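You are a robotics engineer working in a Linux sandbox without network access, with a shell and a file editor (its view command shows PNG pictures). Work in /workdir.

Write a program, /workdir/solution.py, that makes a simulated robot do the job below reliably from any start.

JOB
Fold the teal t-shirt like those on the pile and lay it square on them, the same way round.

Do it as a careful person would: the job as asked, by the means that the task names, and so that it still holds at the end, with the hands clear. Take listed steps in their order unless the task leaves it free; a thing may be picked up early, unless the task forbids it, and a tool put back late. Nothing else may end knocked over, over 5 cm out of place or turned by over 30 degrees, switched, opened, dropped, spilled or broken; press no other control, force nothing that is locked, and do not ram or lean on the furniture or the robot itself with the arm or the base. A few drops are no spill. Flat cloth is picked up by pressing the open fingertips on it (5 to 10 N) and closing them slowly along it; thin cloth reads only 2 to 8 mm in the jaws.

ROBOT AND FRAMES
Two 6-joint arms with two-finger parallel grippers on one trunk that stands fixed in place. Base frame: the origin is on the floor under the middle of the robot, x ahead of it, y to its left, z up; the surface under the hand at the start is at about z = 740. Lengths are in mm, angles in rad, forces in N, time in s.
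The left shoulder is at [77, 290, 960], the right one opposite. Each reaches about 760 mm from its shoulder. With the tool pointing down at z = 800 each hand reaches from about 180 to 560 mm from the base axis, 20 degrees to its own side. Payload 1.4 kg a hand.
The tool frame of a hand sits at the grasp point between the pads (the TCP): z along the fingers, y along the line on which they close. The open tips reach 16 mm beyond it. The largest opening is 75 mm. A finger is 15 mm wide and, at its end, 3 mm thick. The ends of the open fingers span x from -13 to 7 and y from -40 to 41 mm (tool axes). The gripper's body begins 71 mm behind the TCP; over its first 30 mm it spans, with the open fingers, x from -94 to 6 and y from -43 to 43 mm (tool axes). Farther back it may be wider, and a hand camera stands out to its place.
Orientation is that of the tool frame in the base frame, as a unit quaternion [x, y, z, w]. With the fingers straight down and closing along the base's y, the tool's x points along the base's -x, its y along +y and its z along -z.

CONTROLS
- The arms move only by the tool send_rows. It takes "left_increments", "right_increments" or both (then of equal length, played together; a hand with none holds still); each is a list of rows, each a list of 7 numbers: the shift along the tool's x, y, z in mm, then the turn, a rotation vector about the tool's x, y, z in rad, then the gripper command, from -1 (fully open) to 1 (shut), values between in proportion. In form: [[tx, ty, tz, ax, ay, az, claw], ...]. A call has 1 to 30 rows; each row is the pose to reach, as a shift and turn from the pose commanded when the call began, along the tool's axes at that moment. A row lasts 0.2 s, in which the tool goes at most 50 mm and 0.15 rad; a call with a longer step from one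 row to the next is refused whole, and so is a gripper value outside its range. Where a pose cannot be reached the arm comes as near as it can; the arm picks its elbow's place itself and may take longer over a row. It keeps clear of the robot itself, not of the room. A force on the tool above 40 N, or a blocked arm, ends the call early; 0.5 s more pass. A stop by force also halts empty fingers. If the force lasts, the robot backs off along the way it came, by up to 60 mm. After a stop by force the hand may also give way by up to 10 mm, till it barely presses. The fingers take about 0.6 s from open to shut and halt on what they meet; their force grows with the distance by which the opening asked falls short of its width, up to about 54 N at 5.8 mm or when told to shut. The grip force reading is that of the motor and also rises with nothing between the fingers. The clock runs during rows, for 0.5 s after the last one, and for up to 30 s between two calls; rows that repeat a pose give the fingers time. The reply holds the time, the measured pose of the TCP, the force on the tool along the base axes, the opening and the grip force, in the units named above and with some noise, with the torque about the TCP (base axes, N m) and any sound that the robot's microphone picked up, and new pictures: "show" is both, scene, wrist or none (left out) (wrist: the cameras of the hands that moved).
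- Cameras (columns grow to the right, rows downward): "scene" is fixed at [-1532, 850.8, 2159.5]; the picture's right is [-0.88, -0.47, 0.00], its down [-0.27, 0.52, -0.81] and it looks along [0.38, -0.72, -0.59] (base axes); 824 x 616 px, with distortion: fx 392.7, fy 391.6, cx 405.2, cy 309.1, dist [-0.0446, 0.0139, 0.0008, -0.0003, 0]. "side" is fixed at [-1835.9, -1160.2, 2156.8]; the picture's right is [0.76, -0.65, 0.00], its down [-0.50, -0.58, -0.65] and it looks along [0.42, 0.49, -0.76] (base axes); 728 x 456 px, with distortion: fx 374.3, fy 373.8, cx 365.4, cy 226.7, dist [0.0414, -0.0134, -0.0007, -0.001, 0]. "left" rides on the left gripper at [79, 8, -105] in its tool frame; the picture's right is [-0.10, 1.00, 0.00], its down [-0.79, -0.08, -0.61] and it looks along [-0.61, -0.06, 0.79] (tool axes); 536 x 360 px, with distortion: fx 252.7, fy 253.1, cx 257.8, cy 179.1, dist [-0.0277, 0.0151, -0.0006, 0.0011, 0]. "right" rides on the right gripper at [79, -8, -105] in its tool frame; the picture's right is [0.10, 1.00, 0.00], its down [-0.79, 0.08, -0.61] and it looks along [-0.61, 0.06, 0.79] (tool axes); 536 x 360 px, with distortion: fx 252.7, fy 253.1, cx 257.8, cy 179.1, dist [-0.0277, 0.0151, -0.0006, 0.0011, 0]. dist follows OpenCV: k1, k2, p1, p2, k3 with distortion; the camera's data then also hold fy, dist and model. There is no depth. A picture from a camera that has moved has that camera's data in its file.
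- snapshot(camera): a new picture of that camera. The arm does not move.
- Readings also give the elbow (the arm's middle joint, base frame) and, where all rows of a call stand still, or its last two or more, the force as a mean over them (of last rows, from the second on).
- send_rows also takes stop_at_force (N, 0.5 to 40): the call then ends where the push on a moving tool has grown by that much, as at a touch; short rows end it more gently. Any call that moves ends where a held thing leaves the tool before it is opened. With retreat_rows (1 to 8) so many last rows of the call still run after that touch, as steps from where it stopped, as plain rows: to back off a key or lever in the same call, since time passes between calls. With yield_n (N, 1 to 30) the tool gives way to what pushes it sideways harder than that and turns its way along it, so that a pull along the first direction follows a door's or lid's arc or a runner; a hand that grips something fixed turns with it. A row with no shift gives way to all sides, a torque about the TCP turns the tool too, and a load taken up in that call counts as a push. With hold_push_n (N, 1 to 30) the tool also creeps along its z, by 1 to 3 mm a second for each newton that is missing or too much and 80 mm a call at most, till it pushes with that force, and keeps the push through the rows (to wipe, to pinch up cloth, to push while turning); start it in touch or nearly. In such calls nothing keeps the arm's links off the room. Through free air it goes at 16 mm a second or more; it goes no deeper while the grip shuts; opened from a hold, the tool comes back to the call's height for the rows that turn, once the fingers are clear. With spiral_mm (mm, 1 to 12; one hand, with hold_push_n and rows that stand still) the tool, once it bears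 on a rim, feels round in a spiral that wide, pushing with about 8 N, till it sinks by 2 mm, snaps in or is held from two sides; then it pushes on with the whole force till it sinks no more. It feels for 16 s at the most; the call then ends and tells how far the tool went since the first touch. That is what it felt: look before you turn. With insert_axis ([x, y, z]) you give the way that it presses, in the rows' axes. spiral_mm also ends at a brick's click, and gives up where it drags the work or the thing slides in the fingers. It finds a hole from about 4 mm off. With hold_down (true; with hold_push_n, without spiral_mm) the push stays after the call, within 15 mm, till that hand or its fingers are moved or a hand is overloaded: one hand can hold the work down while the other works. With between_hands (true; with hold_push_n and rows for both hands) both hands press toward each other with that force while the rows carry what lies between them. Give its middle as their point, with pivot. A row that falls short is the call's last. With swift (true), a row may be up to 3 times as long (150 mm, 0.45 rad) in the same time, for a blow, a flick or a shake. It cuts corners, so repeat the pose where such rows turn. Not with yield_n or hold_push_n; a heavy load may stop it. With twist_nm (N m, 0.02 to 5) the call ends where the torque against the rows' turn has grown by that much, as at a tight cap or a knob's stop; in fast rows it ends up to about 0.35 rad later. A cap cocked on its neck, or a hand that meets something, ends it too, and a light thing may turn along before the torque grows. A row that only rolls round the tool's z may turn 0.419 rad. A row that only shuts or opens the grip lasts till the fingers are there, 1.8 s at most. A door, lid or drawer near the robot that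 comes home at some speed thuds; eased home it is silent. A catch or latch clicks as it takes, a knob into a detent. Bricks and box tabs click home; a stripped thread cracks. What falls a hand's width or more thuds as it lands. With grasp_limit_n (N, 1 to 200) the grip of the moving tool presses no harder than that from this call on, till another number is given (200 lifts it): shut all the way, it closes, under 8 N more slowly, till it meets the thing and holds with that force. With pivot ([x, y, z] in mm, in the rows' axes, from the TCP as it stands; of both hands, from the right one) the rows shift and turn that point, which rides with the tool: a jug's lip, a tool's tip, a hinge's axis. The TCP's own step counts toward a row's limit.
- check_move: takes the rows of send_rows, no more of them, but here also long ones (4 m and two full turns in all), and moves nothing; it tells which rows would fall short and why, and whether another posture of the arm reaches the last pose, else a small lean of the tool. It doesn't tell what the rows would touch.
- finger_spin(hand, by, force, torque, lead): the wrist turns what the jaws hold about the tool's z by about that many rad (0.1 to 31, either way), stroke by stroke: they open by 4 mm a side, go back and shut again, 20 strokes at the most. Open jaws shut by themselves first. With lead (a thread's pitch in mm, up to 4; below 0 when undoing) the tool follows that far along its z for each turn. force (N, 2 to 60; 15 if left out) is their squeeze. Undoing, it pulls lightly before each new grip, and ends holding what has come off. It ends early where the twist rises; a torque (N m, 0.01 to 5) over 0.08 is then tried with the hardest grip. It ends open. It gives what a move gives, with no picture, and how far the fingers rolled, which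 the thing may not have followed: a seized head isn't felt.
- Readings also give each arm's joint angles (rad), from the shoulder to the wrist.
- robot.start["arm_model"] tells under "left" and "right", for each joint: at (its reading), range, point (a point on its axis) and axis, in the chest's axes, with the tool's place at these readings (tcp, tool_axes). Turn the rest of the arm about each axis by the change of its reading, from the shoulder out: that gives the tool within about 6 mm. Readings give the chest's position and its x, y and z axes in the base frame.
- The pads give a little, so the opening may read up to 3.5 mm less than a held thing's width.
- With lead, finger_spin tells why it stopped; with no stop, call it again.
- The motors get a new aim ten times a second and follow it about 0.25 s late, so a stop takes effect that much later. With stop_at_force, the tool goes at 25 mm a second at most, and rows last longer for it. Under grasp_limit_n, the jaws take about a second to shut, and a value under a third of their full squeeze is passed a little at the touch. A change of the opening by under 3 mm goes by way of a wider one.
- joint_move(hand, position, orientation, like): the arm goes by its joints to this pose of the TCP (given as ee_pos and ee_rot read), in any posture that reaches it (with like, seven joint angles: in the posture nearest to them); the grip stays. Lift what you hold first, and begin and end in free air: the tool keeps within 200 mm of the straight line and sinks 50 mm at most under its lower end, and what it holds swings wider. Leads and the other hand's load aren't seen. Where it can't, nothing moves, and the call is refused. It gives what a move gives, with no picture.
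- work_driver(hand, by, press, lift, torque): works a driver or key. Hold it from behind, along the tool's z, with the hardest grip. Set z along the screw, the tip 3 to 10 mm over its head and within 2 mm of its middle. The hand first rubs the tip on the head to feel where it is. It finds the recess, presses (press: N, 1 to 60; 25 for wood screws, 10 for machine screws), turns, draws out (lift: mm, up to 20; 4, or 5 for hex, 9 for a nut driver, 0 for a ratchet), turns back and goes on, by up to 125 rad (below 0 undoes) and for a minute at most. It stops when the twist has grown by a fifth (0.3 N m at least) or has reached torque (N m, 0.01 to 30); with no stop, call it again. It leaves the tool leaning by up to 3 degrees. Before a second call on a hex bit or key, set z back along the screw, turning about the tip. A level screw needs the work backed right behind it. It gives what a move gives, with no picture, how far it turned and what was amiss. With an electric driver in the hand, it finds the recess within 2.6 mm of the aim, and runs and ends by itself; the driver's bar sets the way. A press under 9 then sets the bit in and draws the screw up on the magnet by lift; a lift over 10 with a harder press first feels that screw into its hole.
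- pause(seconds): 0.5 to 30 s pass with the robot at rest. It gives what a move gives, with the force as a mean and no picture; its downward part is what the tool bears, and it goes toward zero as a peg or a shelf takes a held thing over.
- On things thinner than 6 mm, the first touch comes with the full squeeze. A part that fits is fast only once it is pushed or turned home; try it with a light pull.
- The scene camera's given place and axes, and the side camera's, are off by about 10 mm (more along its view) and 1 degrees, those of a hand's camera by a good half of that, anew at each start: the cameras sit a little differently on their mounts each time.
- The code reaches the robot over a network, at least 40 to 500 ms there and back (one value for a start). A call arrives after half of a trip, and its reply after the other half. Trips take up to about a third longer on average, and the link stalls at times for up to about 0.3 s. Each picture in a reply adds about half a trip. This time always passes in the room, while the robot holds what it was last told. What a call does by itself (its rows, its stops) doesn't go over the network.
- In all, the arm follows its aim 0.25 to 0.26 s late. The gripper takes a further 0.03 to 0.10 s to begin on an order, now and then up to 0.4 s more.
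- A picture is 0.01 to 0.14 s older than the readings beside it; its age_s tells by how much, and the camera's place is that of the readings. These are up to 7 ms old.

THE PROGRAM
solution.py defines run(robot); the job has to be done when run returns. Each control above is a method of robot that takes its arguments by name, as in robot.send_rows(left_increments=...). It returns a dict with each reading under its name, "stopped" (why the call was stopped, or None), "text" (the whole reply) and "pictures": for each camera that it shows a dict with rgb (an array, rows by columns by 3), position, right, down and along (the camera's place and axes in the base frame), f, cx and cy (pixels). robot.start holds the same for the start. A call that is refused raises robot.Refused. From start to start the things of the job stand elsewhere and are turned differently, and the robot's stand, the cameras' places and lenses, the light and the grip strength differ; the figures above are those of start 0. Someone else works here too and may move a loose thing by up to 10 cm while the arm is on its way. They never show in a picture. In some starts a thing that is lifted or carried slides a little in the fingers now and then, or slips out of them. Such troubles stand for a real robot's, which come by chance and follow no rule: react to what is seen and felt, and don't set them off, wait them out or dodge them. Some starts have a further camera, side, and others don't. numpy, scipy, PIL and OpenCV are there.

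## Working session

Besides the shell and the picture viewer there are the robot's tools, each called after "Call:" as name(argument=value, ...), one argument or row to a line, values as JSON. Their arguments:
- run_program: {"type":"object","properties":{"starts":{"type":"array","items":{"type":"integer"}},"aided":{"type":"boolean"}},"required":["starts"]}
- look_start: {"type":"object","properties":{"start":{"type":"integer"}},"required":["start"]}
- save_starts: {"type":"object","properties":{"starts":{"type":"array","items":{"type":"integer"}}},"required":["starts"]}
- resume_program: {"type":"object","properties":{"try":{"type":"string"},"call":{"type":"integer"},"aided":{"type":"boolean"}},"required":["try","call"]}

Start 0 reads:
clock: 0.0
left_ee_pos: [306.3, 126.7, 950.5]
left_ee_rot: [0.006, 1.0, -0.006, -0.002]
left_wrist_force: [0.1, 0.3, -0.3]
left_moment: [0.0, -0.01, 0.02]
left_gripper_width: 75.0
left_grasp_force: 0.2
left_joint angles: [0.532, 0.257, 0.0, 1.653, 1.23, 1.559, 0.522]
left_elbow: [136.3, 256.2, 1216.3]
right_ee_pos: [256.3, -86.2, 1017.2]
right_ee_rot: [-0.007, 1.0, 0.006, -0.004]
right_wrist_force: [0.4, -0.3, -0.1]
right_moment: [0.01, 0.03, -0.01]
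right_gripper_width: 74.9
right_grasp_force: 0.0
right_joint angles: [0.723, 0.197, 0.0, 1.461, 1.48, 1.557, 0.707]
right_elbow: [116.2, -253.6, 1216.0]
chest position: [0.0, -0.0, 960.0]
chest axes: [[1.0, -0.0004, 0.0], [0.0004, 1.0, 0.0], [0.0, 0.0, 1.0]]
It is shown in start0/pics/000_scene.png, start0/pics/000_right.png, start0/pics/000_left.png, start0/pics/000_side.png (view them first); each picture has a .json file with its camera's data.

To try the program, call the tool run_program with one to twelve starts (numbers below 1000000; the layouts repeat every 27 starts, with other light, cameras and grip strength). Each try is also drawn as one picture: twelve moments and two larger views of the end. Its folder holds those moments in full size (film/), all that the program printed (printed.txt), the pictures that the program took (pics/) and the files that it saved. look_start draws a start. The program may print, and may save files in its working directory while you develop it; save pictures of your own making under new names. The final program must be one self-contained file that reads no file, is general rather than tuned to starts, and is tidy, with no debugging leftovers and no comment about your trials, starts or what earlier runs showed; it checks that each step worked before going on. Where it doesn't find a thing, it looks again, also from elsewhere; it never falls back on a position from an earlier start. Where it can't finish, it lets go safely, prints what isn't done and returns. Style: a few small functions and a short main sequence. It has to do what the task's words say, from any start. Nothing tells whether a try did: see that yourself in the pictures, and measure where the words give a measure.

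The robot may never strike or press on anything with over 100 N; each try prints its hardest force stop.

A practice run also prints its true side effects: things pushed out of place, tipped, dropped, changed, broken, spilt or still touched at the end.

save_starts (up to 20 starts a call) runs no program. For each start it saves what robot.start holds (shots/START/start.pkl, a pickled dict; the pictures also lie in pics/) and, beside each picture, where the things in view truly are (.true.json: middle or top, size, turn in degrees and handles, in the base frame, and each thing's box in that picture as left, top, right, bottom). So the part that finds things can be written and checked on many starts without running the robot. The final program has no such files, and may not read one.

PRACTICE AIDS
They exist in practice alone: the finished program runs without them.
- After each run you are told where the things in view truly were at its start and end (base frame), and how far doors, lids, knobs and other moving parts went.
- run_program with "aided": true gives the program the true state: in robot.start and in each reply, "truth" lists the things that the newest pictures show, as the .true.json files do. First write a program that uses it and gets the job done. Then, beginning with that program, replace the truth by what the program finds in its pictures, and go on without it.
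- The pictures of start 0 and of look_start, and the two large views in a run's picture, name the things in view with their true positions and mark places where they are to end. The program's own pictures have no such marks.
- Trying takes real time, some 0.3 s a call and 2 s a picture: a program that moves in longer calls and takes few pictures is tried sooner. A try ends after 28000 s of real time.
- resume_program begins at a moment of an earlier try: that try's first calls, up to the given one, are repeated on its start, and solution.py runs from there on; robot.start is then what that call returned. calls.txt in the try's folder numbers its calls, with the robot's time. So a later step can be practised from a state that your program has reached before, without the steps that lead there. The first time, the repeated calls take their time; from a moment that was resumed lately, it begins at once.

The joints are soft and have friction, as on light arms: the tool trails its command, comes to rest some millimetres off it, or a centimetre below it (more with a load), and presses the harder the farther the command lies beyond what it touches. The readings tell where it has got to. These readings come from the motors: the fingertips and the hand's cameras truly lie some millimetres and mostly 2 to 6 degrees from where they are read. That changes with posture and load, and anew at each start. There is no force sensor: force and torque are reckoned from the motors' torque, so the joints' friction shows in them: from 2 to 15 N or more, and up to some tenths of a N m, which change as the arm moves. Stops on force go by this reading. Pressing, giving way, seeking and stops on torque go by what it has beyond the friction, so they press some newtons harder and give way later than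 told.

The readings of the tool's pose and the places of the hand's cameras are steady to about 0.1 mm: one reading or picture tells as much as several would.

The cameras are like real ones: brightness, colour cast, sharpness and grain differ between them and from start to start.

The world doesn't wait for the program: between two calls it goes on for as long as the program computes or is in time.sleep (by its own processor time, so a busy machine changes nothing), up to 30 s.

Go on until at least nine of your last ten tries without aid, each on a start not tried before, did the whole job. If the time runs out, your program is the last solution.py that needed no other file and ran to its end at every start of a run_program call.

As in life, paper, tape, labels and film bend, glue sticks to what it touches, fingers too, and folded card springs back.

```bash
cd /workdir; ls -laR . | head -50; cat start0/pics/*.json; nproc; free -g; python3 -V; pip list 2>/dev/null
```

```text
.:
total 16
drwxr-xr-x  4 agent agent 4096 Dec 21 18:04 .
drwxr-xr-x 22 root  root  4096 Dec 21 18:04 ..
drwxr-xr-x  2 agent agent 4096 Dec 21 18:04 pics
drwxr-xr-x  3 agent agent 4096 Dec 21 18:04 start0

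./pics:
total 8
drwxr-xr-x 2 agent agent 4096 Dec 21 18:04 .
drwxr-xr-x 4 agent agent 4096 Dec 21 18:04 ..

./start0:
total 12
drwxr-xr-x 3 agent agent 4096 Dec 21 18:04 .
drwxr-xr-x 4 agent agent 4096 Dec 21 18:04 ..
drwxr-xr-x 2 agent agent 4096 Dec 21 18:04 pics

./start0/pics:
total 1520
drwxr-xr-x 2 agent agent   4096 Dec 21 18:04 .
drwxr-xr-x 3 agent agent   4096 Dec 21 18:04 ..
-rw-r--r-- 1 agent agent    276 Jan  1  1970 000_left.json
-rw-r--r-- 1 agent agent 221662 Jan  1  1970 000_left.png
-rw-r--r-- 1 agent agent    274 Jan  1  1970 000_right.json
-rw-r--r-- 1 agent agent 236350 Jan  1  1970 000_right.png
-rw-r--r-- 1 agent agent    276 Jan  1  1970 000_scene.json
-rw-r--r-- 1 agent agent 631927 Jan  1  1970 000_scene.png
-rw-r--r-- 1 agent agent    276 Jan  1  1970 000_side.json
-rw-r--r-- 1 agent agent 432065 Jan  1  1970 000_side.png
{"position": [228.1, 136.8, 1055.0], "right": [0.1092, 0.9939, -0.0127], "down": [0.7886, -0.0788, 0.6099], "along": [0.6052, -0.0766, -0.7923], "f": 252.7, "cx": 257.8, "cy": 179.1, "fy": 253.1, "dist": [-0.0277, 0.0151, -0.0006, 0.0011, 0], "model": "radial", "age_s": 0.03}{"position": [178.3, -96.1, 1122.0], "right": [-0.1119, 0.9936, 0.0129], "down": [0.7901, 0.0811, 0.6077], "along": [0.6028, 0.0782, -0.7941], "f": 252.7, "cx": 257.8, "cy": 179.1, "fy": 253.1, "dist": [-0.0277, 0.0151, -0.0006, 0.0011, 0], "model": "radial", "age_s": 0.03}{"position": [-1532.0, 850.8, 2159.5], "right": [-0.8845, -0.4665, 0.0], "down": [-0.273, 0.5176, -0.8109], "along": [0.3783, -0.7173, -0.5852], "f": 392.7, "cx": 405.2, "cy": 309.1, "fy": 391.6, "dist": [-0.0446, 0.0139, 0.0008, -0.0003, 0], "model": "radial", "age_s": 0.06}{"position": [-1835.9, -1160.2, 2156.8], "right": [0.7574, -0.653, 0.0], "down": [-0.4966, -0.576, -0.6493], "along":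 [0.424, 0.4917, -0.7606], "f": 374.3, "cx": 365.4, "cy": 226.7, "fy": 373.8, "dist": [0.0414, -0.0134, -0.0007, -0.001, 0], "model": "radial", "age_s": 0.095}2
               total        used        free      shared  buff/cache   available
Mem:               3           0           3           0           0           3
Swap:              0           0           0
Python 3.13.15
```

View /workdir/start0/pics/000_scene.png

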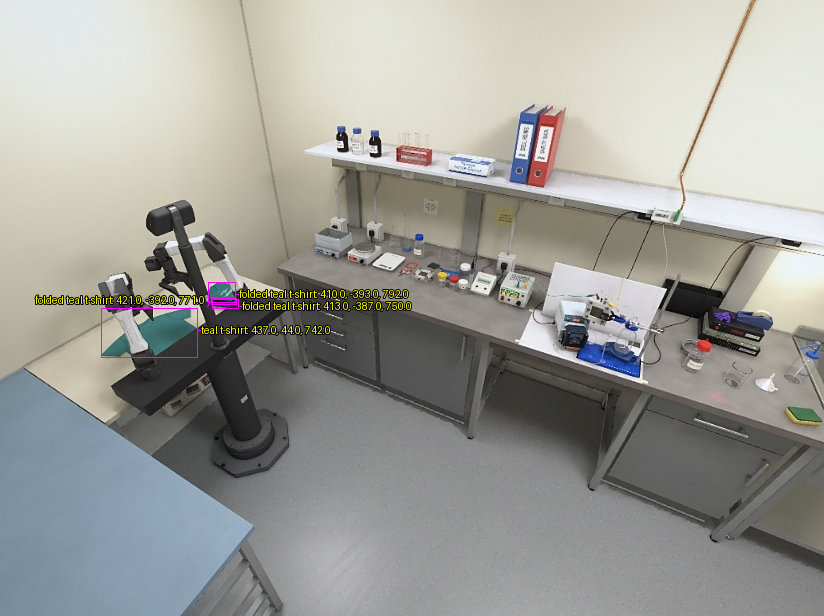

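View /workdir/start0/pics/000_right.png

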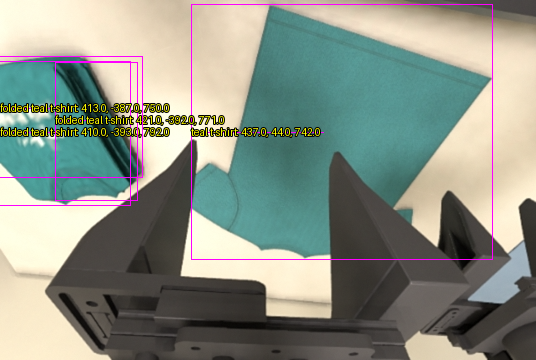

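View /workdir/start0/pics/000_left.png

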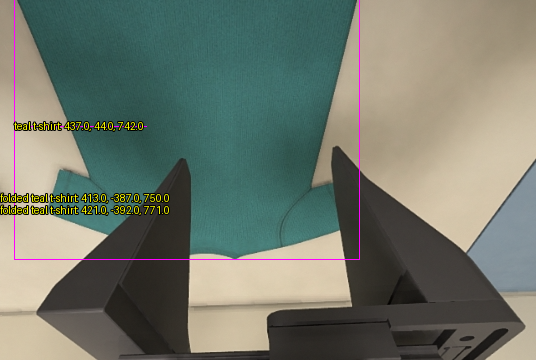

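View /workdir/start0/pics/000_side.png

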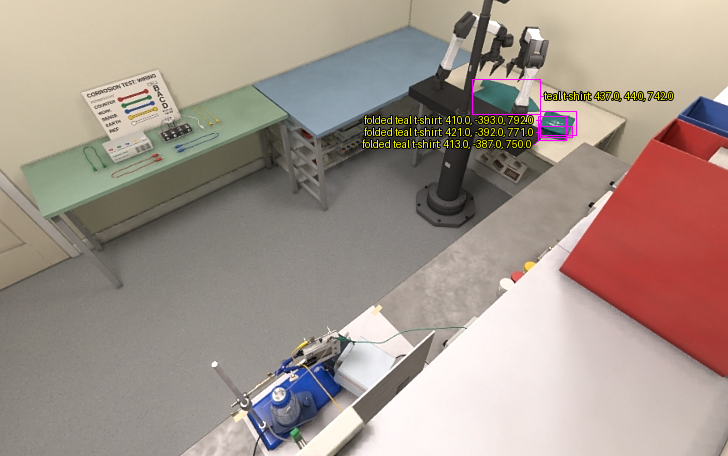

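Call:
save_starts(
  starts=[0,1,2,3,4,5,6,7,8,9,10,11,12,13],
)

```text
shots/0: start.pkl, pics/000_scene.true.json, pics/000_right.true.json, pics/000_left.true.json, pics/000_side.true.json
shots/1: start.pkl, pics/000_scene.true.json, pics/000_right.true.json, pics/000_left.true.json, pics/000_side.true.json
shots/2: start.pkl, pics/000_scene.true.json, pics/000_right.true.json, pics/000_left.true.json, pics/000_side.true.json
shots/3: start.pkl, pics/000_scene.true.json, pics/000_right.true.json, pics/000_left.true.json, pics/000_side.true.json
shots/4: start.pkl, pics/000_scene.true.json, pics/000_right.true.json, pics/000_left.true.json, pics/000_side.true.json
shots/5: start.pkl, pics/000_scene.true.json, pics/000_right.true.json, pics/000_left.true.json, pics/000_side.true.json
shots/6: start.pkl, pics/000_scene.true.json, pics/000_right.true.json, pics/000_left.true.json, pics/000_side.true.json
shots/7: start.pkl, pics/000_scene.true.json, pics/000_right.true.json, pics/000_left.true.json, pics/000_side.true.json
shots/8: start.pkl, pics/000_scene.true.json, pics/000_right.true.json, pics/000_left.true.json, pics/000_side.true.json
shots/9: start.pkl, pics/000_scene.true.json, pics/000_right.true.json, pics/000_left.true.json, pics/000_side.true.json
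shots/10: start.pkl, pics/000_scene.true.json, pics/000_right.true.json, pics/000_left.true.json, pics/000_side.true.json
shots/11: start.pkl, pics/000_scene.true.json, pics/000_right.true.json, pics/000_left.true.json, pics/000_side.true.json
shots/12: start.pkl, pics/000_scene.true.json, pics/000_right.true.json, pics/000_left.true.json, pics/000_side.true.json
shots/13: start.pkl, pics/000_scene.true.json, pics/000_right.true.json, pics/000_left.true.json, pics/000_side.true.json
```

```bash
cd /workdir; ls shots/0 shots/0/pics; cat shots/0/pics/000_right.true.json; echo; python3 -c "
import pickle
d=pickle.load(open('shots/0/start.pkl','rb'))
for k,v in d.items():
    if k=='pictures':
        for c,p in v.items(): print(c,{a:(b if a!='rgb' else b.shape) for a,b in p.items()})
    else: print(k,repr(v))
"
```

```text
shots/0:
pics
start.pkl

shots/0/pics:
000_left.json
000_left.png
000_left.true.json
000_right.json
000_right.png
000_right.true.json
000_scene.json
000_scene.png
000_scene.true.json
000_side.json
000_side.png
000_side.true.json
{"time_s": 0.0, "things": [{"name": "teal t-shirt", "centre": [437.0, 44.0, 742.0], "corners": [[523.0, -219.0, 743.0], [579.0, 282.0, 743.0], [225.0, 235.0, 742.0], [189.0, -96.0, 742.0]], "top_z": 749.0, "box": [191, 4, 492, 259]}, {"name": "folded teal t-shirt", "centre": [410.0, -393.0, 792.0], "size": [189.0, 229.0, 21.0], "yaw": -72.0, "tilt": 0, "foot_top_z": [782.0, 802.0], "box": [-21, 61, 130, 205]}, {"name": "folded teal t-shirt", "centre": [421.0, -392.0, 771.0], "size": [189.0, 229.0, 21.0], "yaw": -71.0, "tilt": 0, "foot_top_z": [758.0, 783.0], "box": [55, 62, 137, 200]}, {"name": "folded teal t-shirt", "centre": [413.0, -387.0, 750.0], "size": [189.0, 229.0, 21.0], "yaw": -73.0, "tilt": 0, "foot_top_z": [738.0, 762.0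], "box": [-10, 56, 142, 177]}]}
stopped None
text 'clock: 0.0\nleft_ee_pos: [306.3, 126.7, 950.5]\nleft_ee_rot: [0.006, 1.0, -0.006, -0.002]\nleft_wrist_force: [0.1, 0.3, -0.3]\nleft_moment: [0.0, -0.01, 0.02]\nleft_gripper_width: 75.0\nleft_grasp_force: 0.2\nleft_joint angles: [0.532, 0.257, 0.0, 1.653, 1.23, 1.559, 0.522]\nleft_elbow: [136.3, 256.2, 1216.3]\nright_ee_pos: [256.3, -86.2, 1017.2]\nright_ee_rot: [-0.007, 1.0, 0.006, -0.004]\nright_wrist_force: [0.4, -0.3, -0.1]\nright_moment: [0.01, 0.03, -0.01]\nright_gripper_width: 74.9\nright_grasp_force: 0.0\nright_joint angles: [0.723, 0.197, 0.0, 1.461, 1.48, 1.557, 0.707]\nright_elbow: [116.2, -253.6, 1216.0]\nchest position: [0.0, -0.0, 960.0]\nchest axes: [[1.0, -0.0004, 0.0], [0.0004, 1.0, 0.0], [0.0, 0.0, 1.0]]'
clock 0.0
left_ee_pos [306.3, 126.7, 950.5]
left_ee_rot [0.006, 1.0, -0.006, -0.002]
left_wrist_force [0.1, 0.3, -0.3]
left_moment [0.0, -0.01, 0.02]
left_gripper_width 75.0
left_grasp_force 0.2
left_joint angles [0.532, 0.257, 0.0, 1.653, 1.23, 1.559, 0.522]
left_elbow [136.3, 256.2, 1216.3]
right_ee_pos [256.3, -86.2, 1017.2]
right_ee_rot [-0.007, 1.0, 0.006, -0.004]
right_wrist_force [0.4, -0.3, -0.1]
right_moment [0.01, 0.03, -0.01]
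right_gripper_width 74.9
right_grasp_force 0.0
right_joint angles [0.723, 0.197, 0.0, 1.461, 1.48, 1.557, 0.707]
right_elbow [116.2, -253.6, 1216.0]
chest position [0.0, -0.0, 960.0]
chest axes [[1.0, -0.0004, 0.0], [0.0004, 1.0, 0.0], [0.0, 0.0, 1.0]]
scene {'position': array([-1532. ,   850.8,  2159.5]), 'right': array([-0.8845, -0.4665,  0.    ]), 'down': array([-0.273 ,  0.5176, -0.8109]), 'along': array([ 0.3783, -0.7173, -0.5852]), 'f': 392.7, 'cx': 405.2, 'cy': 309.1, 'fy': 391.6, 'dist': array([-0.0446,  0.0139,  0.0008, -0.0003,  0.    ]), 'model': 'radial', 'age_s': 0.06, 'rgb': (616, 824, 3)}
right {'position': array([ 178.3,  -96.1, 1122. ]), 'right': array([-0.1119,  0.9936,  0.0129]), 'down': array([0.7901, 0.0811, 0.6077]), 'along': array([ 0.6028,  0.0782, -0.7941]), 'f': 252.7, 'cx': 257.8, 'cy': 179.1, 'fy': 253.1, 'dist': array([-0.0277,  0.0151, -0.0006,  0.0011,  0.    ]), 'model': 'radial', 'age_s': 0.03, 'rgb': (360, 536, 3)}
left {'position': array([ 228.1,  136.8, 1055. ]), 'right': array([ 0.1092,  0.9939, -0.0127]), 'down': array([ 0.7886, -0.0788,  0.6099]), 'along': array([ 0.6052, -0.0766, -0.7923]), 'f': 252.7, 'cx': 257.8, 'cy': 179.1, 'fy': 253.1, 'dist': array([-0.0277,  0.0151, -0.0006,  0.0011,  0.    ]), 'model': 'radial', 'age_s': 0.03, 'rgb': (360, 536, 3)}
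side {'position': array([-1835.9, -1160.2,  2156.8]), 'right': array([ 0.7574, -0.653 ,  0.    ]), 'down': array([-0.4966, -0.576 , -0.6493]), 'along': array([ 0.424 ,  0.4917, -0.7606]), 'f': 374.3, 'cx': 365.4, 'cy': 226.7, 'fy': 373.8, 'dist': array([ 0.0414, -0.0134, -0.0007, -0.001 ,  0.    ]), 'model': 'radial', 'age_s': 0.095, 'rgb': (456, 728, 3)}
arm_model {'left': {'at': [0.53267, 0.25587, 0.0, 1.65335, 1.22958, 1.55858, 0.52133], 'range': [[-2.58309, 3.01942], [-1.53589, 2.05949], [0.0, 0.0], [0.03491, 3.05433], [-1.53589, 1.53589], [0.03491, 3.10669], [-2.05949, 2.05949]], 'point': [[60.0, 300.0, -40.9], [77.2, 289.8, 0.0], [77.2, 289.8, 0.0], [134.8, 255.9, 255.4], [351.0, 128.4, 230.7], [385.2, 108.3, 156.8], [351.1, 127.9, 121.4]], 'axis': [[0.0, 0.0, -1.0], [0.5078, 0.8615, 0.0], [0.0, 0.0, 0.0], [0.5078, 0.8615, 0.0], [0.5078, 0.8615, 0.0], [0.8615, -0.5078, 0.0028], [0.0038, 0.012, 0.9999]], 'slides': [False, False, False, False, False, False, False], 'tcp': [306.6, 126.9, -9.4], 'tool_axes': [[-0.9999, 0.0114, 0.0037], [0.0113, 0.9999, -0.012], [-0.0038, -0.012, -0.9999]]}, 'right': {'at': [0.72169, 0.19792, 0.0, 1.46084, 1.47917, 1.55683, 0.70668], 'range': [[-2.58309, 3.01942], [-1.53589, 2.05949], [0.0, 0.0], [0.03491, 3.05433], [-1.53589, 1.53589], [0.03491, 3.10669], [-2.05949, 2.05949]], 'point': [[60.0, -300.0, -40.9], [75.0, -286.8, 0.0], [75.0, -286.8, 0.0], [114.0, -252.5, 258.8], [301.1, -87.7, 297.1], [331.0, -61.5, 223.2], [301.1, -87.1, 187.8]], 'axis': [[0.0, 0.0, 1.0], [-0.6607, 0.7506, 0.0], [0.0, 0.0, 0.0], [-0.6607, 0.7506, 0.0], [-0.6607, 0.7506, 0.0], [-0.7506, -0.6607, -0.0036], [-0.0065, 0.0128, -0.9999]], 'slides': [False, False, False, False, False, False, False], 'tcp': [256.3, -86.1, 57.1], 'tool_axes': [[-0.9999, -0.0151, 0.0063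], [-0.015, 0.9998, 0.0129], [-0.0065, 0.0128, -0.9999]]}}
```

Call:
save_starts(
  starts=[14,15,16,17,18,19,20,21,22,23,24,25,26],
)

```text
shots/14: start.pkl, pics/000_scene.true.json, pics/000_right.true.json, pics/000_left.true.json, pics/000_side.true.json
shots/15: start.pkl, pics/000_scene.true.json, pics/000_right.true.json, pics/000_left.true.json, pics/000_side.true.json
shots/16: start.pkl, pics/000_scene.true.json, pics/000_right.true.json, pics/000_left.true.json, pics/000_side.true.json
shots/17: start.pkl, pics/000_scene.true.json, pics/000_right.true.json, pics/000_left.true.json, pics/000_side.true.json
shots/18: start.pkl, pics/000_scene.true.json, pics/000_right.true.json, pics/000_left.true.json, pics/000_side.true.json
shots/19: start.pkl, pics/000_scene.true.json, pics/000_right.true.json, pics/000_left.true.json, pics/000_side.true.json
shots/20: start.pkl, pics/000_scene.true.json, pics/000_right.true.json, pics/000_left.true.json, pics/000_side.true.json
shots/21: start.pkl, pics/000_scene.true.json, pics/000_right.true.json, pics/000_left.true.json, pics/000_side.true.json
shots/22: start.pkl, pics/000_scene.true.json, pics/000_right.true.json, pics/000_left.true.json, pics/000_side.true.json
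shots/23: start.pkl, pics/000_scene.true.json, pics/000_right.true.json, pics/000_left.true.json, pics/000_side.true.json
shots/24: start.pkl, pics/000_scene.true.json, pics/000_right.true.json, pics/000_left.true.json, pics/000_side.true.json
shots/25: start.pkl, pics/000_scene.true.json, pics/000_right.true.json, pics/000_left.true.json, pics/000_side.true.json
shots/26: start.pkl, pics/000_scene.true.json, pics/000_right.true.json, pics/000_left.true.json, pics/000_side.true.json
```

```bash
cd /workdir; mkdir -p dev; cat > dev/list.py <<'E'
import pickle,json,glob,numpy as np
from PIL import Image,ImageDraw
ims=[]
for s in range(27):
    d=pickle.load(open(f'shots/{s}/start.pkl','rb'))
    th={}
    for f in glob.glob(f'shots/{s}/pics/*.true.json'):
        for t in json.load(open(f))['things']:
            th[(t['name'],tuple(t['centre']))]=t
    print(s,list(d['pictures']),d['left_ee_pos'],d['right_ee_pos'],d['chest position'], d['pictures']['left']['rgb'].shape, d['pictures']['left']['f'])
    for t in th.values():
        print('    ',{k:v for k,v in t.items() if k!='box'})
    im=np.hstack([d['pictures'][c]['rgb'] for c in ('right','left')])
    im=Image.fromarray(im).resize((804,270)); ImageDraw.Draw(im).text((3,3),str(s),fill=(255,0,0))
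    ims.append(np.array(im))
ims.append(ims[0]*0)
for k in range(0,28,10):
    g=ims[k:k+10]
    Image.fromarray(np.vstack([np.hstack(g[i:i+2]) for i in range(0,len(g),2)])).save(f'dev/all{k}.png')
E
python3 dev/list.py
```

```text
0 ['scene', 'right', 'left', 'side'] [306.3, 126.7, 950.5] [256.3, -86.2, 1017.2] [0.0, -0.0, 960.0] (360, 536, 3) 252.7
     {'name': 'teal t-shirt', 'centre': [437.0, 44.0, 742.0], 'corners': [[523.0, -219.0, 743.0], [579.0, 282.0, 743.0], [225.0, 235.0, 742.0], [189.0, -96.0, 742.0]], 'top_z': 749.0}
     {'name': 'folded teal t-shirt', 'centre': [410.0, -393.0, 792.0], 'size': [189.0, 229.0, 21.0], 'yaw': -72.0, 'tilt': 0, 'foot_top_z': [782.0, 802.0]}
     {'name': 'folded teal t-shirt', 'centre': [421.0, -392.0, 771.0], 'size': [189.0, 229.0, 21.0], 'yaw': -71.0, 'tilt': 0, 'foot_top_z': [758.0, 783.0]}
     {'name': 'folded teal t-shirt', 'centre': [413.0, -387.0, 750.0], 'size': [189.0, 229.0, 21.0], 'yaw': -73.0, 'tilt': 0, 'foot_top_z': [738.0, 762.0]}
1 ['scene', 'right', 'left', 'side'] [295.5, 154.9, 995.0] [309.4, -119.5, 950.4] [0.1, 0.2, 960.0] (360, 536, 3) 252.7
     {'name': 'teal t-shirt', 'centre': [486.0, 44.0, 742.0], 'corners': [[259.0, -128.0, 742.0], [607.0, -205.0, 743.0], [594.0, 299.0, 743.0], [250.0, 204.0, 742.0]], 'top_z': 749.0}
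     {'name': 'folded teal t-shirt', 'centre': [388.0, -379.0, 792.0], 'size': [189.0, 229.0, 21.0], 'yaw': -70.0, 'tilt': 0, 'foot_top_z': [782.0, 802.0]}
     {'name': 'folded teal t-shirt', 'centre': [399.0, -379.0, 771.0], 'size': [189.0, 229.0, 21.0], 'yaw': -69.0, 'tilt': 0, 'foot_top_z': [758.0, 783.0]}
     {'name': 'folded teal t-shirt', 'centre': [392.0, -374.0, 750.0], 'size': [189.0, 229.0, 21.0], 'yaw': -71.0, 'tilt': 0, 'foot_top_z': [738.0, 762.0]}
2 ['scene', 'right', 'left', 'side'] [265.2, 60.1, 992.4] [333.8, -210.2, 974.6] [-0.1, -0.0, 960.1] (360, 536, 3) 252.7
     {'name': 'teal t-shirt', 'centre': [419.0, 18.0, 742.0], 'corners': [[505.0, -245.0, 743.0], [561.0, 256.0, 743.0], [208.0, 209.0, 742.0], [170.0, -121.0, 742.0]], 'top_z': 748.0}
     {'name': 'folded teal t-shirt', 'centre': [397.0, -470.0, 792.0], 'size': [189.0, 229.0, 21.0], 'yaw': -84.0, 'tilt': 0, 'foot_top_z': [782.0, 802.0]}
     {'name': 'folded teal t-shirt', 'centre': [410.0, -465.0, 771.0], 'size': [189.0, 229.0, 21.0], 'yaw': -83.0, 'tilt': 0, 'foot_top_z': [758.0, 783.0]}
     {'name': 'folded teal t-shirt', 'centre': [403.0, -463.0, 750.0], 'size': [189.0, 229.0, 21.0], 'yaw': -85.0, 'tilt': 0, 'foot_top_z': [738.0, 762.0]}
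3 ['scene', 'right', 'left', 'side'] [338.8, 205.5, 973.9] [266.3, -51.8, 985.7] [0.0, 0.0, 960.0] (360, 536, 3) 252.7
     {'name': 'teal t-shirt', 'centre': [488.0, 110.0, 742.0], 'corners': [[275.0, -79.0, 742.0], [628.0, -129.0, 743.0], [576.0, 373.0, 743.0], [241.0, 252.0, 742.0]], 'top_z': 750.0}
     {'name': 'folded teal t-shirt', 'centre': [469.0, -346.0, 792.0], 'size': [189.0, 229.0, 21.0], 'yaw': -104.0, 'tilt': 0, 'foot_top_z': [782.0, 802.0]}
     {'name': 'folded teal t-shirt', 'centre': [478.0, -356.0, 771.0], 'size': [189.0, 229.0, 21.0], 'yaw': -103.0, 'tilt': 0, 'foot_top_z': [758.0, 783.0]}
     {'name': 'folded teal t-shirt', 'centre': [473.0, -347.0, 750.0], 'size': [189.0, 229.0, 21.0], 'yaw': -105.0, 'tilt': 0, 'foot_top_z': [738.0, 762.0]}
4 ['scene', 'right', 'left', 'side'] [306.4, 127.0, 997.6] [254.6, -89.9, 1014.9] [0.1, 0.1, 960.1] (360, 536, 3) 252.7
     {'name': 'teal t-shirt', 'centre': [428.0, 34.0, 742.0], 'corners': [[528.0, -224.0, 743.0], [558.0, 280.0, 743.0], [207.0, 214.0, 742.0], [187.0, -118.0, 742.0]], 'top_z': 748.0}
     {'name': 'folded teal t-shirt', 'centre': [352.0, -377.0, 792.0], 'size': [189.0, 229.0, 21.0], 'yaw': -86.0, 'tilt': 0, 'foot_top_z': [782.0, 802.0]}
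     {'name': 'folded teal t-shirt', 'centre': [365.0, -374.0, 771.0], 'size': [189.0, 229.0, 21.0], 'yaw': -85.0, 'tilt': 0, 'foot_top_z': [758.0, 783.0]}
     {'name': 'folded teal t-shirt', 'centre': [359.0, -371.0, 750.0], 'size': [189.0, 229.0, 21.0], 'yaw': -88.0, 'tilt': 0, 'foot_top_z': [738.0, 762.0]}
5 ['scene', 'right', 'left', 'side'] [301.9, 144.0, 1005.0] [254.7, -90.8, 996.2] [-0.1, 0.1, 959.8] (360, 536, 3) 252.7
     {'name': 'teal t-shirt', 'centre': [447.0, 59.0, 742.0], 'corners': [[214.0, -105.0, 742.0], [559.0, -195.0, 743.0], [565.0, 310.0, 743.0], [217.0, 228.0, 742.0]], 'top_z': 748.0}
     {'name': 'folded teal t-shirt', 'centre': [376.0, -410.0, 792.0], 'size': [189.0, 229.0, 21.0], 'yaw': -116.0, 'tilt': 0, 'foot_top_z': [782.0, 802.0]}
     {'name': 'folded teal t-shirt', 'centre': [383.0, -413.0, 771.0], 'size': [189.0, 229.0, 21.0], 'yaw': -115.0, 'tilt': 0, 'foot_top_z': [758.0, 783.0]}
     {'name': 'folded teal t-shirt', 'centre': [379.0, -404.0, 750.0], 'size': [189.0, 229.0, 21.0], 'yaw': -117.0, 'tilt': 0, 'foot_top_z': [738.0, 762.0]}
6 ['scene', 'right', 'left', 'side'] [338.4, 205.7, 950.1] [313.5, -110.4, 970.8] [-0.0, -0.0, 960.1] (360, 536, 3) 252.7
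     {'name': 'teal t-shirt', 'centre': [412.0, 61.0, 742.0], 'corners': [[190.0, -118.0, 742.0], [540.0, -185.0, 743.0], [513.0, 319.0, 743.0], [172.0, 215.0, 742.0]], 'top_z': 748.0}
     {'name': 'folded teal t-shirt', 'centre': [343.0, -413.0, 792.0], 'size': [189.0, 229.0, 21.0], 'yaw': -111.0, 'tilt': 0, 'foot_top_z': [782.0, 802.0]}
     {'name': 'folded teal t-shirt', 'centre': [351.0, -418.0, 771.0], 'size': [189.0, 229.0, 21.0], 'yaw': -110.0, 'tilt': 0, 'foot_top_z': [758.0, 783.0]}
     {'name': 'folded teal t-shirt', 'centre': [347.0, -409.0, 750.0], 'size': [189.0, 229.0, 21.0], 'yaw': -112.0, 'tilt': 0, 'foot_top_z': [738.0, 762.0]}
7 ['scene', 'right', 'left', 'side'] [305.0, 136.0, 1009.6] [305.2, -140.4, 1017.9] [0.1, 0.0, 960.2] (360, 536, 3) 252.7
     {'name': 'teal t-shirt', 'centre': [455.0, 62.0, 742.0], 'corners': [[232.0, -115.0, 742.0], [582.0, -185.0, 743.0], [558.0, 320.0, 743.0], [216.0, 218.0, 742.0]], 'top_z': 749.0}
     {'name': 'folded teal t-shirt', 'centre': [353.0, -419.0, 792.0], 'size': [189.0, 229.0, 21.0], 'yaw': -72.0, 'tilt': 0, 'foot_top_z': [782.0, 802.0]}
     {'name': 'folded teal t-shirt', 'centre': [364.0, -417.0, 771.0], 'size': [189.0, 229.0, 21.0], 'yaw': -71.0, 'tilt': 0, 'foot_top_z': [758.0, 783.0]}
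     {'name': 'folded teal t-shirt', 'centre': [357.0, -412.0, 750.0], 'size': [189.0, 229.0, 21.0], 'yaw': -74.0, 'tilt': 0, 'foot_top_z': [738.0, 762.0]}
8 ['scene', 'right', 'left', 'side'] [311.1, 120.0, 950.8] [311.4, -114.2, 950.7] [-0.1, -0.1, 960.0] (360, 536, 3) 252.7
     {'name': 'teal t-shirt', 'centre': [424.0, 31.0, 742.0], 'corners': [[200.0, -145.0, 742.0], [549.0, -216.0, 743.0], [528.0, 288.0, 743.0], [186.0, 188.0, 742.0]], 'top_z': 748.0}
     {'name': 'folded teal t-shirt', 'centre': [325.0, -420.0, 792.0], 'size': [189.0, 229.0, 21.0], 'yaw': -100.0, 'tilt': 0, 'foot_top_z': [782.0, 802.0]}
     {'name': 'folded teal t-shirt', 'centre': [334.0, -430.0, 771.0], 'size': [189.0, 229.0, 21.0], 'yaw': -99.0, 'tilt': 0, 'foot_top_z': [758.0, 783.0]}
     {'name': 'folded teal t-shirt', 'centre': [329.0, -423.0, 750.0], 'size': [189.0, 229.0, 21.0], 'yaw': -102.0, 'tilt': 0, 'foot_top_z': [738.0, 762.0]}
9 ['scene', 'right', 'left', 'side'] [374.8, 247.2, 949.8] [267.2, -47.5, 950.4] [0.2, -0.2, 960.1] (360, 536, 3) 252.7
     {'name': 'teal t-shirt', 'centre': [481.0, 97.0, 742.0], 'corners': [[588.0, -159.0, 743.0], [603.0, 346.0, 743.0], [255.0, 270.0, 742.0], [245.0, -63.0, 742.0]], 'top_z': 749.0}
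     {'name': 'folded teal t-shirt', 'centre': [460.0, -330.0, 792.0], 'size': [189.0, 229.0, 21.0], 'yaw': -86.0, 'tilt': 0, 'foot_top_z': [782.0, 802.0]}
     {'name': 'folded teal t-shirt', 'centre': [473.0, -328.0, 771.0], 'size': [189.0, 229.0, 21.0], 'yaw': -85.0, 'tilt': 0, 'foot_top_z': [758.0, 783.0]}
     {'name': 'folded teal t-shirt', 'centre': [466.0, -325.0, 750.0], 'size': [189.0, 229.0, 21.0], 'yaw': -88.0, 'tilt': 0, 'foot_top_z': [738.0, 762.0]}
10 ['scene', 'right', 'left', 'side'] [341.1, 198.4, 950.4] [266.5, -61.1, 971.0] [0.0, -0.0, 960.0] (360, 536, 3) 252.7
     {'name': 'teal t-shirt', 'centre': [437.0, 91.0, 742.0], 'corners': [[209.0, -80.0, 742.0], [557.0, -159.0, 743.0], [547.0, 346.0, 743.0], [202.0, 253.0, 742.0]], 'top_z': 748.0}
     {'name': 'folded teal t-shirt', 'centre': [339.0, -372.0, 792.0], 'size': [189.0, 229.0, 21.0], 'yaw': -114.0, 'tilt': 0, 'foot_top_z': [782.0, 802.0]}
     {'name': 'folded teal t-shirt', 'centre': [346.0, -375.0, 771.0], 'size': [189.0, 229.0, 21.0], 'yaw': -113.0, 'tilt': 0, 'foot_top_z': [758.0, 783.0]}
     {'name': 'folded teal t-shirt', 'centre': [342.0, -366.0, 750.0], 'size': [189.0, 229.0, 21.0], 'yaw': -116.0, 'tilt': 0, 'foot_top_z': [738.0, 762.0]}
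11 ['scene', 'right', 'left', 'side'] [307.5, 123.2, 951.1] [308.9, -121.7, 1003.1] [0.1, -0.1, 960.0] (360, 536, 3) 252.7
     {'name': 'teal t-shirt', 'centre': [430.0, 78.0, 742.0], 'corners': [[535.0, -179.0, 743.0], [555.0, 325.0, 743.0], [206.0, 253.0, 742.0], [192.0, -79.0, 742.0]], 'top_z': 748.0}
     {'name': 'folded teal t-shirt', 'centre': [371.0, -405.0, 792.0], 'size': [189.0, 229.0, 21.0], 'yaw': -89.0, 'tilt': 0, 'foot_top_z': [782.0, 802.0]}
     {'name': 'folded teal t-shirt', 'centre': [384.0, -404.0, 771.0], 'size': [189.0, 229.0, 21.0], 'yaw': -88.0, 'tilt': 0, 'foot_top_z': [758.0, 783.0]}
     {'name': 'folded teal t-shirt', 'centre': [376.0, -401.0, 750.0], 'size': [189.0, 229.0, 21.0], 'yaw': -90.0, 'tilt': 0, 'foot_top_z': [738.0, 762.0]}
12 ['scene', 'right', 'left', 'side'] [350.8, 181.8, 950.5] [260.1, -74.2, 992.4] [-0.0, 0.1, 960.0] (360, 536, 3) 252.7
     {'name': 'teal t-shirt', 'centre': [443.0, 75.0, 742.0], 'corners': [[276.0, -157.0, 742.0], [630.0, -128.0, 743.0], [472.0, 351.0, 743.0], [170.0, 159.0, 742.0]], 'top_z': 749.0}
     {'name': 'folded teal t-shirt', 'centre': [417.0, -407.0, 792.0], 'size': [189.0, 229.0, 21.0], 'yaw': -85.0, 'tilt': 0, 'foot_top_z': [782.0, 802.0]}
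     {'name': 'folded teal t-shirt', 'centre': [430.0, -403.0, 771.0], 'size': [189.0, 229.0, 21.0], 'yaw': -83.0, 'tilt': 0, 'foot_top_z': [758.0, 783.0]}
     {'name': 'folded teal t-shirt', 'centre': [423.0, -400.0, 750.0], 'size': [189.0, 229.0, 21.0], 'yaw': -86.0, 'tilt': 0, 'foot_top_z': [738.0, 762.0]}
13 ['scene', 'right', 'left', 'side'] [342.0, 200.0, 949.4] [260.8, -71.4, 1015.1] [-0.0, -0.1, 960.2] (360, 536, 3) 252.7
     {'name': 'teal t-shirt', 'centre': [424.0, 61.0, 742.0], 'corners': [[222.0, -141.0, 742.0], [578.0, -169.0, 743.0], [497.0, 329.0, 743.0], [169.0, 188.0, 742.0]], 'top_z': 749.0}
     {'name': 'folded teal t-shirt', 'centre': [365.0, -415.0, 792.0], 'size': [189.0, 229.0, 21.0], 'yaw': -122.0, 'tilt': 0, 'foot_top_z': [782.0, 802.0]}
     {'name': 'folded teal t-shirt', 'centre': [370.0, -418.0, 771.0], 'size': [189.0, 229.0, 21.0], 'yaw': -121.0, 'tilt': 0, 'foot_top_z': [758.0, 783.0]}
     {'name': 'folded teal t-shirt', 'centre': [367.0, -410.0, 750.0], 'size': [189.0, 229.0, 21.0], 'yaw': -124.0, 'tilt': 0, 'foot_top_z': [738.0, 762.0]}
14 ['scene', 'right', 'left', 'side'] [348.8, 188.1, 951.2] [353.7, -174.2, 950.5] [-0.1, 0.0, 960.0] (360, 536, 3) 252.7
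     {'name': 'teal t-shirt', 'centre': [426.0, 61.0, 742.0], 'corners': [[525.0, -197.0, 743.0], [556.0, 306.0, 743.0], [205.0, 242.0, 742.0], [185.0, -91.0, 742.0]], 'top_z': 748.0}
     {'name': 'folded teal t-shirt', 'centre': [383.0, -398.0, 792.0], 'size': [189.0, 229.0, 21.0], 'yaw': -92.0, 'tilt': 0, 'foot_top_z': [782.0, 802.0]}
     {'name': 'folded teal t-shirt', 'centre': [394.0, -401.0, 771.0], 'size': [189.0, 229.0, 21.0], 'yaw': -91.0, 'tilt': 0, 'foot_top_z': [758.0, 783.0]}
     {'name': 'folded teal t-shirt', 'centre': [387.0, -397.0, 750.0], 'size': [189.0, 229.0, 21.0], 'yaw': -94.0, 'tilt': 0, 'foot_top_z': [738.0, 762.0]}
15 ['scene', 'right', 'left', 'side'] [307.4, 134.2, 950.3] [355.5, -169.5, 950.5] [-0.0, -0.1, 959.9] (360, 536, 3) 252.7
     {'name': 'teal t-shirt', 'centre': [441.0, 37.0, 742.0], 'corners': [[537.0, -223.0, 743.0], [574.0, 281.0, 743.0], [222.0, 220.0, 742.0], [198.0, -112.0, 742.0]], 'top_z': 748.0}
     {'name': 'folded teal t-shirt', 'centre': [309.0, -431.0, 792.0], 'size': [189.0, 229.0, 21.0], 'yaw': -82.0, 'tilt': 0, 'foot_top_z': [782.0, 802.0]}
     {'name': 'folded teal t-shirt', 'centre': [321.0, -426.0, 771.0], 'size': [189.0, 229.0, 21.0], 'yaw': -81.0, 'tilt': 0, 'foot_top_z': [758.0, 783.0]}
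     {'name': 'folded teal t-shirt', 'centre': [315.0, -422.0, 750.0], 'size': [189.0, 229.0, 21.0], 'yaw': -83.0, 'tilt': 0, 'foot_top_z': [738.0, 762.0]}
16 ['scene', 'right', 'left', 'side'] [322.5, 228.8, 1003.6] [267.9, -60.4, 1001.2] [-0.0, -0.1, 960.2] (360, 536, 3) 252.7
     {'name': 'teal t-shirt', 'centre': [496.0, 123.0, 742.0], 'corners': [[268.0, -49.0, 742.0], [617.0, -127.0, 743.0], [605.0, 378.0, 743.0], [261.0, 284.0, 742.0]], 'top_z': 748.0}
     {'name': 'folded teal t-shirt', 'centre': [393.0, -320.0, 792.0], 'size': [189.0, 229.0, 21.0], 'yaw': -102.0, 'tilt': 0, 'foot_top_z': [782.0, 802.0]}
     {'name': 'folded teal t-shirt', 'centre': [402.0, -331.0, 771.0], 'size': [189.0, 229.0, 21.0], 'yaw': -101.0, 'tilt': 0, 'foot_top_z': [758.0, 783.0]}
     {'name': 'folded teal t-shirt', 'centre': [397.0, -322.0, 750.0], 'size': [189.0, 229.0, 21.0], 'yaw': -104.0, 'tilt': 0, 'foot_top_z': [738.0, 762.0]}
17 ['scene', 'right', 'left', 'side'] [342.4, 196.2, 950.3] [308.5, -121.2, 950.6] [-0.2, 0.1, 959.9] (360, 536, 3) 252.7
     {'name': 'teal t-shirt', 'centre': [451.0, 56.0, 742.0], 'corners': [[228.0, -122.0, 742.0], [578.0, -190.0, 743.0], [553.0, 314.0, 743.0], [212.0, 211.0, 742.0]], 'top_z': 748.0}
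     {'name': 'folded teal t-shirt', 'centre': [381.0, -382.0, 792.0], 'size': [189.0, 229.0, 21.0], 'yaw': -66.0, 'tilt': 0, 'foot_top_z': [782.0, 802.0]}
     {'name': 'folded teal t-shirt', 'centre': [391.0, -384.0, 771.0], 'size': [189.0, 229.0, 21.0], 'yaw': -65.0, 'tilt': 0, 'foot_top_z': [758.0, 783.0]}
     {'name': 'folded teal t-shirt', 'centre': [384.0, -380.0, 750.0], 'size': [189.0, 229.0, 21.0], 'yaw': -67.0, 'tilt': 0, 'foot_top_z': [738.0, 762.0]}
18 ['scene', 'right', 'left', 'side'] [357.3, 164.5, 950.0] [305.6, -128.6, 950.3] [-0.0, 0.0, 960.0] (360, 536, 3) 252.7
     {'name': 'teal t-shirt', 'centre': [406.0, 39.0, 742.0], 'corners': [[177.0, -132.0, 742.0], [525.0, -211.0, 743.0], [516.0, 293.0, 743.0], [172.0, 201.0, 742.0]], 'top_z': 748.0}
     {'name': 'folded teal t-shirt', 'centre': [326.0, -399.0, 792.0], 'size': [189.0, 229.0, 21.0], 'yaw': -102.0, 'tilt': 0, 'foot_top_z': [782.0, 802.0]}
     {'name': 'folded teal t-shirt', 'centre': [335.0, -410.0, 771.0], 'size': [189.0, 229.0, 21.0], 'yaw': -101.0, 'tilt': 0, 'foot_top_z': [758.0, 783.0]}
     {'name': 'folded teal t-shirt', 'centre': [330.0, -401.0, 750.0], 'size': [189.0, 229.0, 21.0], 'yaw': -103.0, 'tilt': 0, 'foot_top_z': [738.0, 762.0]}
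19 ['scene', 'right', 'left', 'side'] [315.4, 236.0, 996.2] [314.9, -104.4, 983.2] [0.2, -0.1, 960.1] (360, 536, 3) 252.7
     {'name': 'teal t-shirt', 'centre': [438.0, 126.0, 742.0], 'corners': [[271.0, -106.0, 742.0], [627.0, -77.0, 743.0], [467.0, 402.0, 743.0], [165.0, 210.0, 742.0]], 'top_z': 748.0}
     {'name': 'folded teal t-shirt', 'centre': [294.0, -314.0, 792.0], 'size': [189.0, 229.0, 21.0], 'yaw': -103.0, 'tilt': 0, 'foot_top_z': [782.0, 802.0]}
     {'name': 'folded teal t-shirt', 'centre': [303.0, -325.0, 771.0], 'size': [189.0, 229.0, 21.0], 'yaw': -102.0, 'tilt': 0, 'foot_top_z': [758.0, 783.0]}
     {'name': 'folded teal t-shirt', 'centre': [298.0, -316.0, 750.0], 'size': [189.0, 229.0, 21.0], 'yaw': -104.0, 'tilt': 0, 'foot_top_z': [738.0, 762.0]}
20 ['scene', 'right', 'left', 'side'] [308.1, 123.2, 950.5] [300.5, -142.9, 999.6] [-0.1, -0.0, 960.2] (360, 536, 3) 252.7
     {'name': 'teal t-shirt', 'centre': [485.0, 80.0, 742.0], 'corners': [[525.0, -194.0, 743.0], [666.0, 290.0, 743.0], [309.0, 305.0, 742.0], [216.0, -15.0, 742.0]], 'top_z': 748.0}
     {'name': 'folded teal t-shirt', 'centre': [453.0, -431.0, 792.0], 'size': [189.0, 229.0, 21.0], 'yaw': -68.0, 'tilt': 0, 'foot_top_z': [782.0, 802.0]}
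     {'name': 'folded teal t-shirt', 'centre': [463.0, -432.0, 771.0], 'size': [189.0, 229.0, 21.0], 'yaw': -67.0, 'tilt': 0, 'foot_top_z': [758.0, 783.0]}
     {'name': 'folded teal t-shirt', 'centre': [456.0, -428.0, 750.0], 'size': [189.0, 229.0, 21.0], 'yaw': -69.0, 'tilt': 0, 'foot_top_z': [738.0, 762.0]}
21 ['scene', 'right', 'left', 'side'] [308.6, 121.4, 950.5] [339.4, -199.4, 971.8] [0.1, 0.0, 960.1] (360, 536, 3) 252.7
     {'name': 'teal t-shirt', 'centre': [464.0, -8.0, 742.0], 'corners': [[253.0, -200.0, 742.0], [607.0, -246.0, 743.0], [549.0, 255.0, 743.0], [215.0, 130.0, 742.0]], 'top_z': 748.0}
     {'name': 'folded teal t-shirt', 'centre': [451.0, -473.0, 792.0], 'size': [189.0, 229.0, 21.0], 'yaw': -107.0, 'tilt': 0, 'foot_top_z': [782.0, 802.0]}
     {'name': 'folded teal t-shirt', 'centre': [459.0, -481.0, 771.0], 'size': [189.0, 229.0, 21.0], 'yaw': -106.0, 'tilt': 0, 'foot_top_z': [758.0, 783.0]}
     {'name': 'folded teal t-shirt', 'centre': [454.0, -472.0, 750.0], 'size': [189.0, 229.0, 21.0], 'yaw': -109.0, 'tilt': 0, 'foot_top_z': [738.0, 762.0]}
22 ['scene', 'right', 'left', 'side'] [296.2, 158.1, 1004.7] [356.5, -164.1, 951.2] [0.2, -0.1, 959.9] (360, 536, 3) 252.7
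     {'name': 'teal t-shirt', 'centre': [433.0, 41.0, 742.0], 'corners': [[537.0, -216.0, 743.0], [559.0, 288.0, 743.0], [209.0, 217.0, 742.0], [195.0, -116.0, 742.0]], 'top_z': 748.0}
     {'name': 'folded teal t-shirt', 'centre': [420.0, -397.0, 792.0], 'size': [189.0, 229.0, 21.0], 'yaw': -63.0, 'tilt': 0, 'foot_top_z': [782.0, 802.0]}
     {'name': 'folded teal t-shirt', 'centre': [429.0, -398.0, 771.0], 'size': [189.0, 229.0, 21.0], 'yaw': -62.0, 'tilt': 0, 'foot_top_z': [758.0, 783.0]}
     {'name': 'folded teal t-shirt', 'centre': [422.0, -396.0, 750.0], 'size': [189.0, 229.0, 21.0], 'yaw': -64.0, 'tilt': 0, 'foot_top_z': [738.0, 762.0]}
23 ['scene', 'right', 'left', 'side'] [323.2, 231.9, 1002.4] [265.7, -47.2, 992.2] [0.0, -0.2, 960.2] (360, 536, 3) 252.7
     {'name': 'teal t-shirt', 'centre': [437.0, 130.0, 742.0], 'corners': [[244.0, -80.0, 742.0], [600.0, -94.0, 743.0], [499.0, 400.0, 743.0], [177.0, 247.0, 742.0]], 'top_z': 748.0}
     {'name': 'folded teal t-shirt', 'centre': [281.0, -313.0, 792.0], 'size': [189.0, 229.0, 21.0], 'yaw': -93.0, 'tilt': 0, 'foot_top_z': [782.0, 802.0]}
     {'name': 'folded teal t-shirt', 'centre': [292.0, -317.0, 771.0], 'size': [189.0, 229.0, 21.0], 'yaw': -92.0, 'tilt': 0, 'foot_top_z': [758.0, 783.0]}
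     {'name': 'folded teal t-shirt', 'centre': [286.0, -313.0, 750.0], 'size': [189.0, 229.0, 21.0], 'yaw': -95.0, 'tilt': 0, 'foot_top_z': [738.0, 762.0]}
24 ['scene', 'right', 'left', 'side'] [279.2, 187.1, 1017.8] [269.7, -42.9, 950.1] [0.0, -0.0, 959.9] (360, 536, 3) 252.7
     {'name': 'teal t-shirt', 'centre': [497.0, 159.0, 742.0], 'corners': [[577.0, -106.0, 743.0], [644.0, 394.0, 743.0], [290.0, 355.0, 742.0], [246.0, 25.0, 742.0]], 'top_z': 749.0}
     {'name': 'folded teal t-shirt', 'centre': [452.0, -328.0, 792.0], 'size': [189.0, 229.0, 21.0], 'yaw': -66.0, 'tilt': 0, 'foot_top_z': [782.0, 802.0]}
     {'name': 'folded teal t-shirt', 'centre': [462.0, -330.0, 771.0], 'size': [189.0, 229.0, 21.0], 'yaw': -65.0, 'tilt': 0, 'foot_top_z': [758.0, 783.0]}
     {'name': 'folded teal t-shirt', 'centre': [455.0, -326.0, 750.0], 'size': [189.0, 229.0, 21.0], 'yaw': -67.0, 'tilt': 0, 'foot_top_z': [738.0, 762.0]}
25 ['scene', 'right', 'left', 'side'] [306.4, 131.6, 983.5] [316.8, -99.6, 976.4] [0.1, 0.1, 960.0] (360, 536, 3) 252.7
     {'name': 'teal t-shirt', 'centre': [443.0, 22.0, 742.0], 'corners': [[212.0, -146.0, 742.0], [559.0, -230.0, 743.0], [557.0, 275.0, 743.0], [211.0, 187.0, 742.0]], 'top_z': 748.0}
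     {'name': 'folded teal t-shirt', 'centre': [356.0, -409.0, 792.0], 'size': [189.0, 229.0, 21.0], 'yaw': -95.0, 'tilt': 0, 'foot_top_z': [782.0, 802.0]}
     {'name': 'folded teal t-shirt', 'centre': [366.0, -415.0, 771.0], 'size': [189.0, 229.0, 21.0], 'yaw': -94.0, 'tilt': 0, 'foot_top_z': [758.0, 783.0]}
     {'name': 'folded teal t-shirt', 'centre': [360.0, -412.0, 750.0], 'size': [189.0, 229.0, 21.0], 'yaw': -97.0, 'tilt': 0, 'foot_top_z': [738.0, 762.0]}
26 ['scene', 'right', 'left', 'side'] [317.3, 236.7, 949.5] [270.2, -33.0, 949.9] [-0.1, -0.1, 960.0] (360, 536, 3) 252.7
     {'name': 'teal t-shirt', 'centre': [492.0, 160.0, 742.0], 'corners': [[536.0, -114.0, 743.0], [669.0, 373.0, 743.0], [313.0, 382.0, 742.0], [225.0, 61.0, 742.0]], 'top_z': 748.0}
     {'name': 'folded teal t-shirt', 'centre': [382.0, -325.0, 792.0], 'size': [189.0, 229.0, 21.0], 'yaw': -91.0, 'tilt': 0, 'foot_top_z': [782.0, 802.0]}
     {'name': 'folded teal t-shirt', 'centre': [393.0, -327.0, 771.0], 'size': [189.0, 229.0, 21.0], 'yaw': -90.0, 'tilt': 0, 'foot_top_z': [758.0, 783.0]}
     {'name': 'folded teal t-shirt', 'centre': [386.0, -324.0, 750.0], 'size': [189.0, 229.0, 21.0], 'yaw': -93.0, 'tilt': 0, 'foot_top_z': [738.0, 762.0]}
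```

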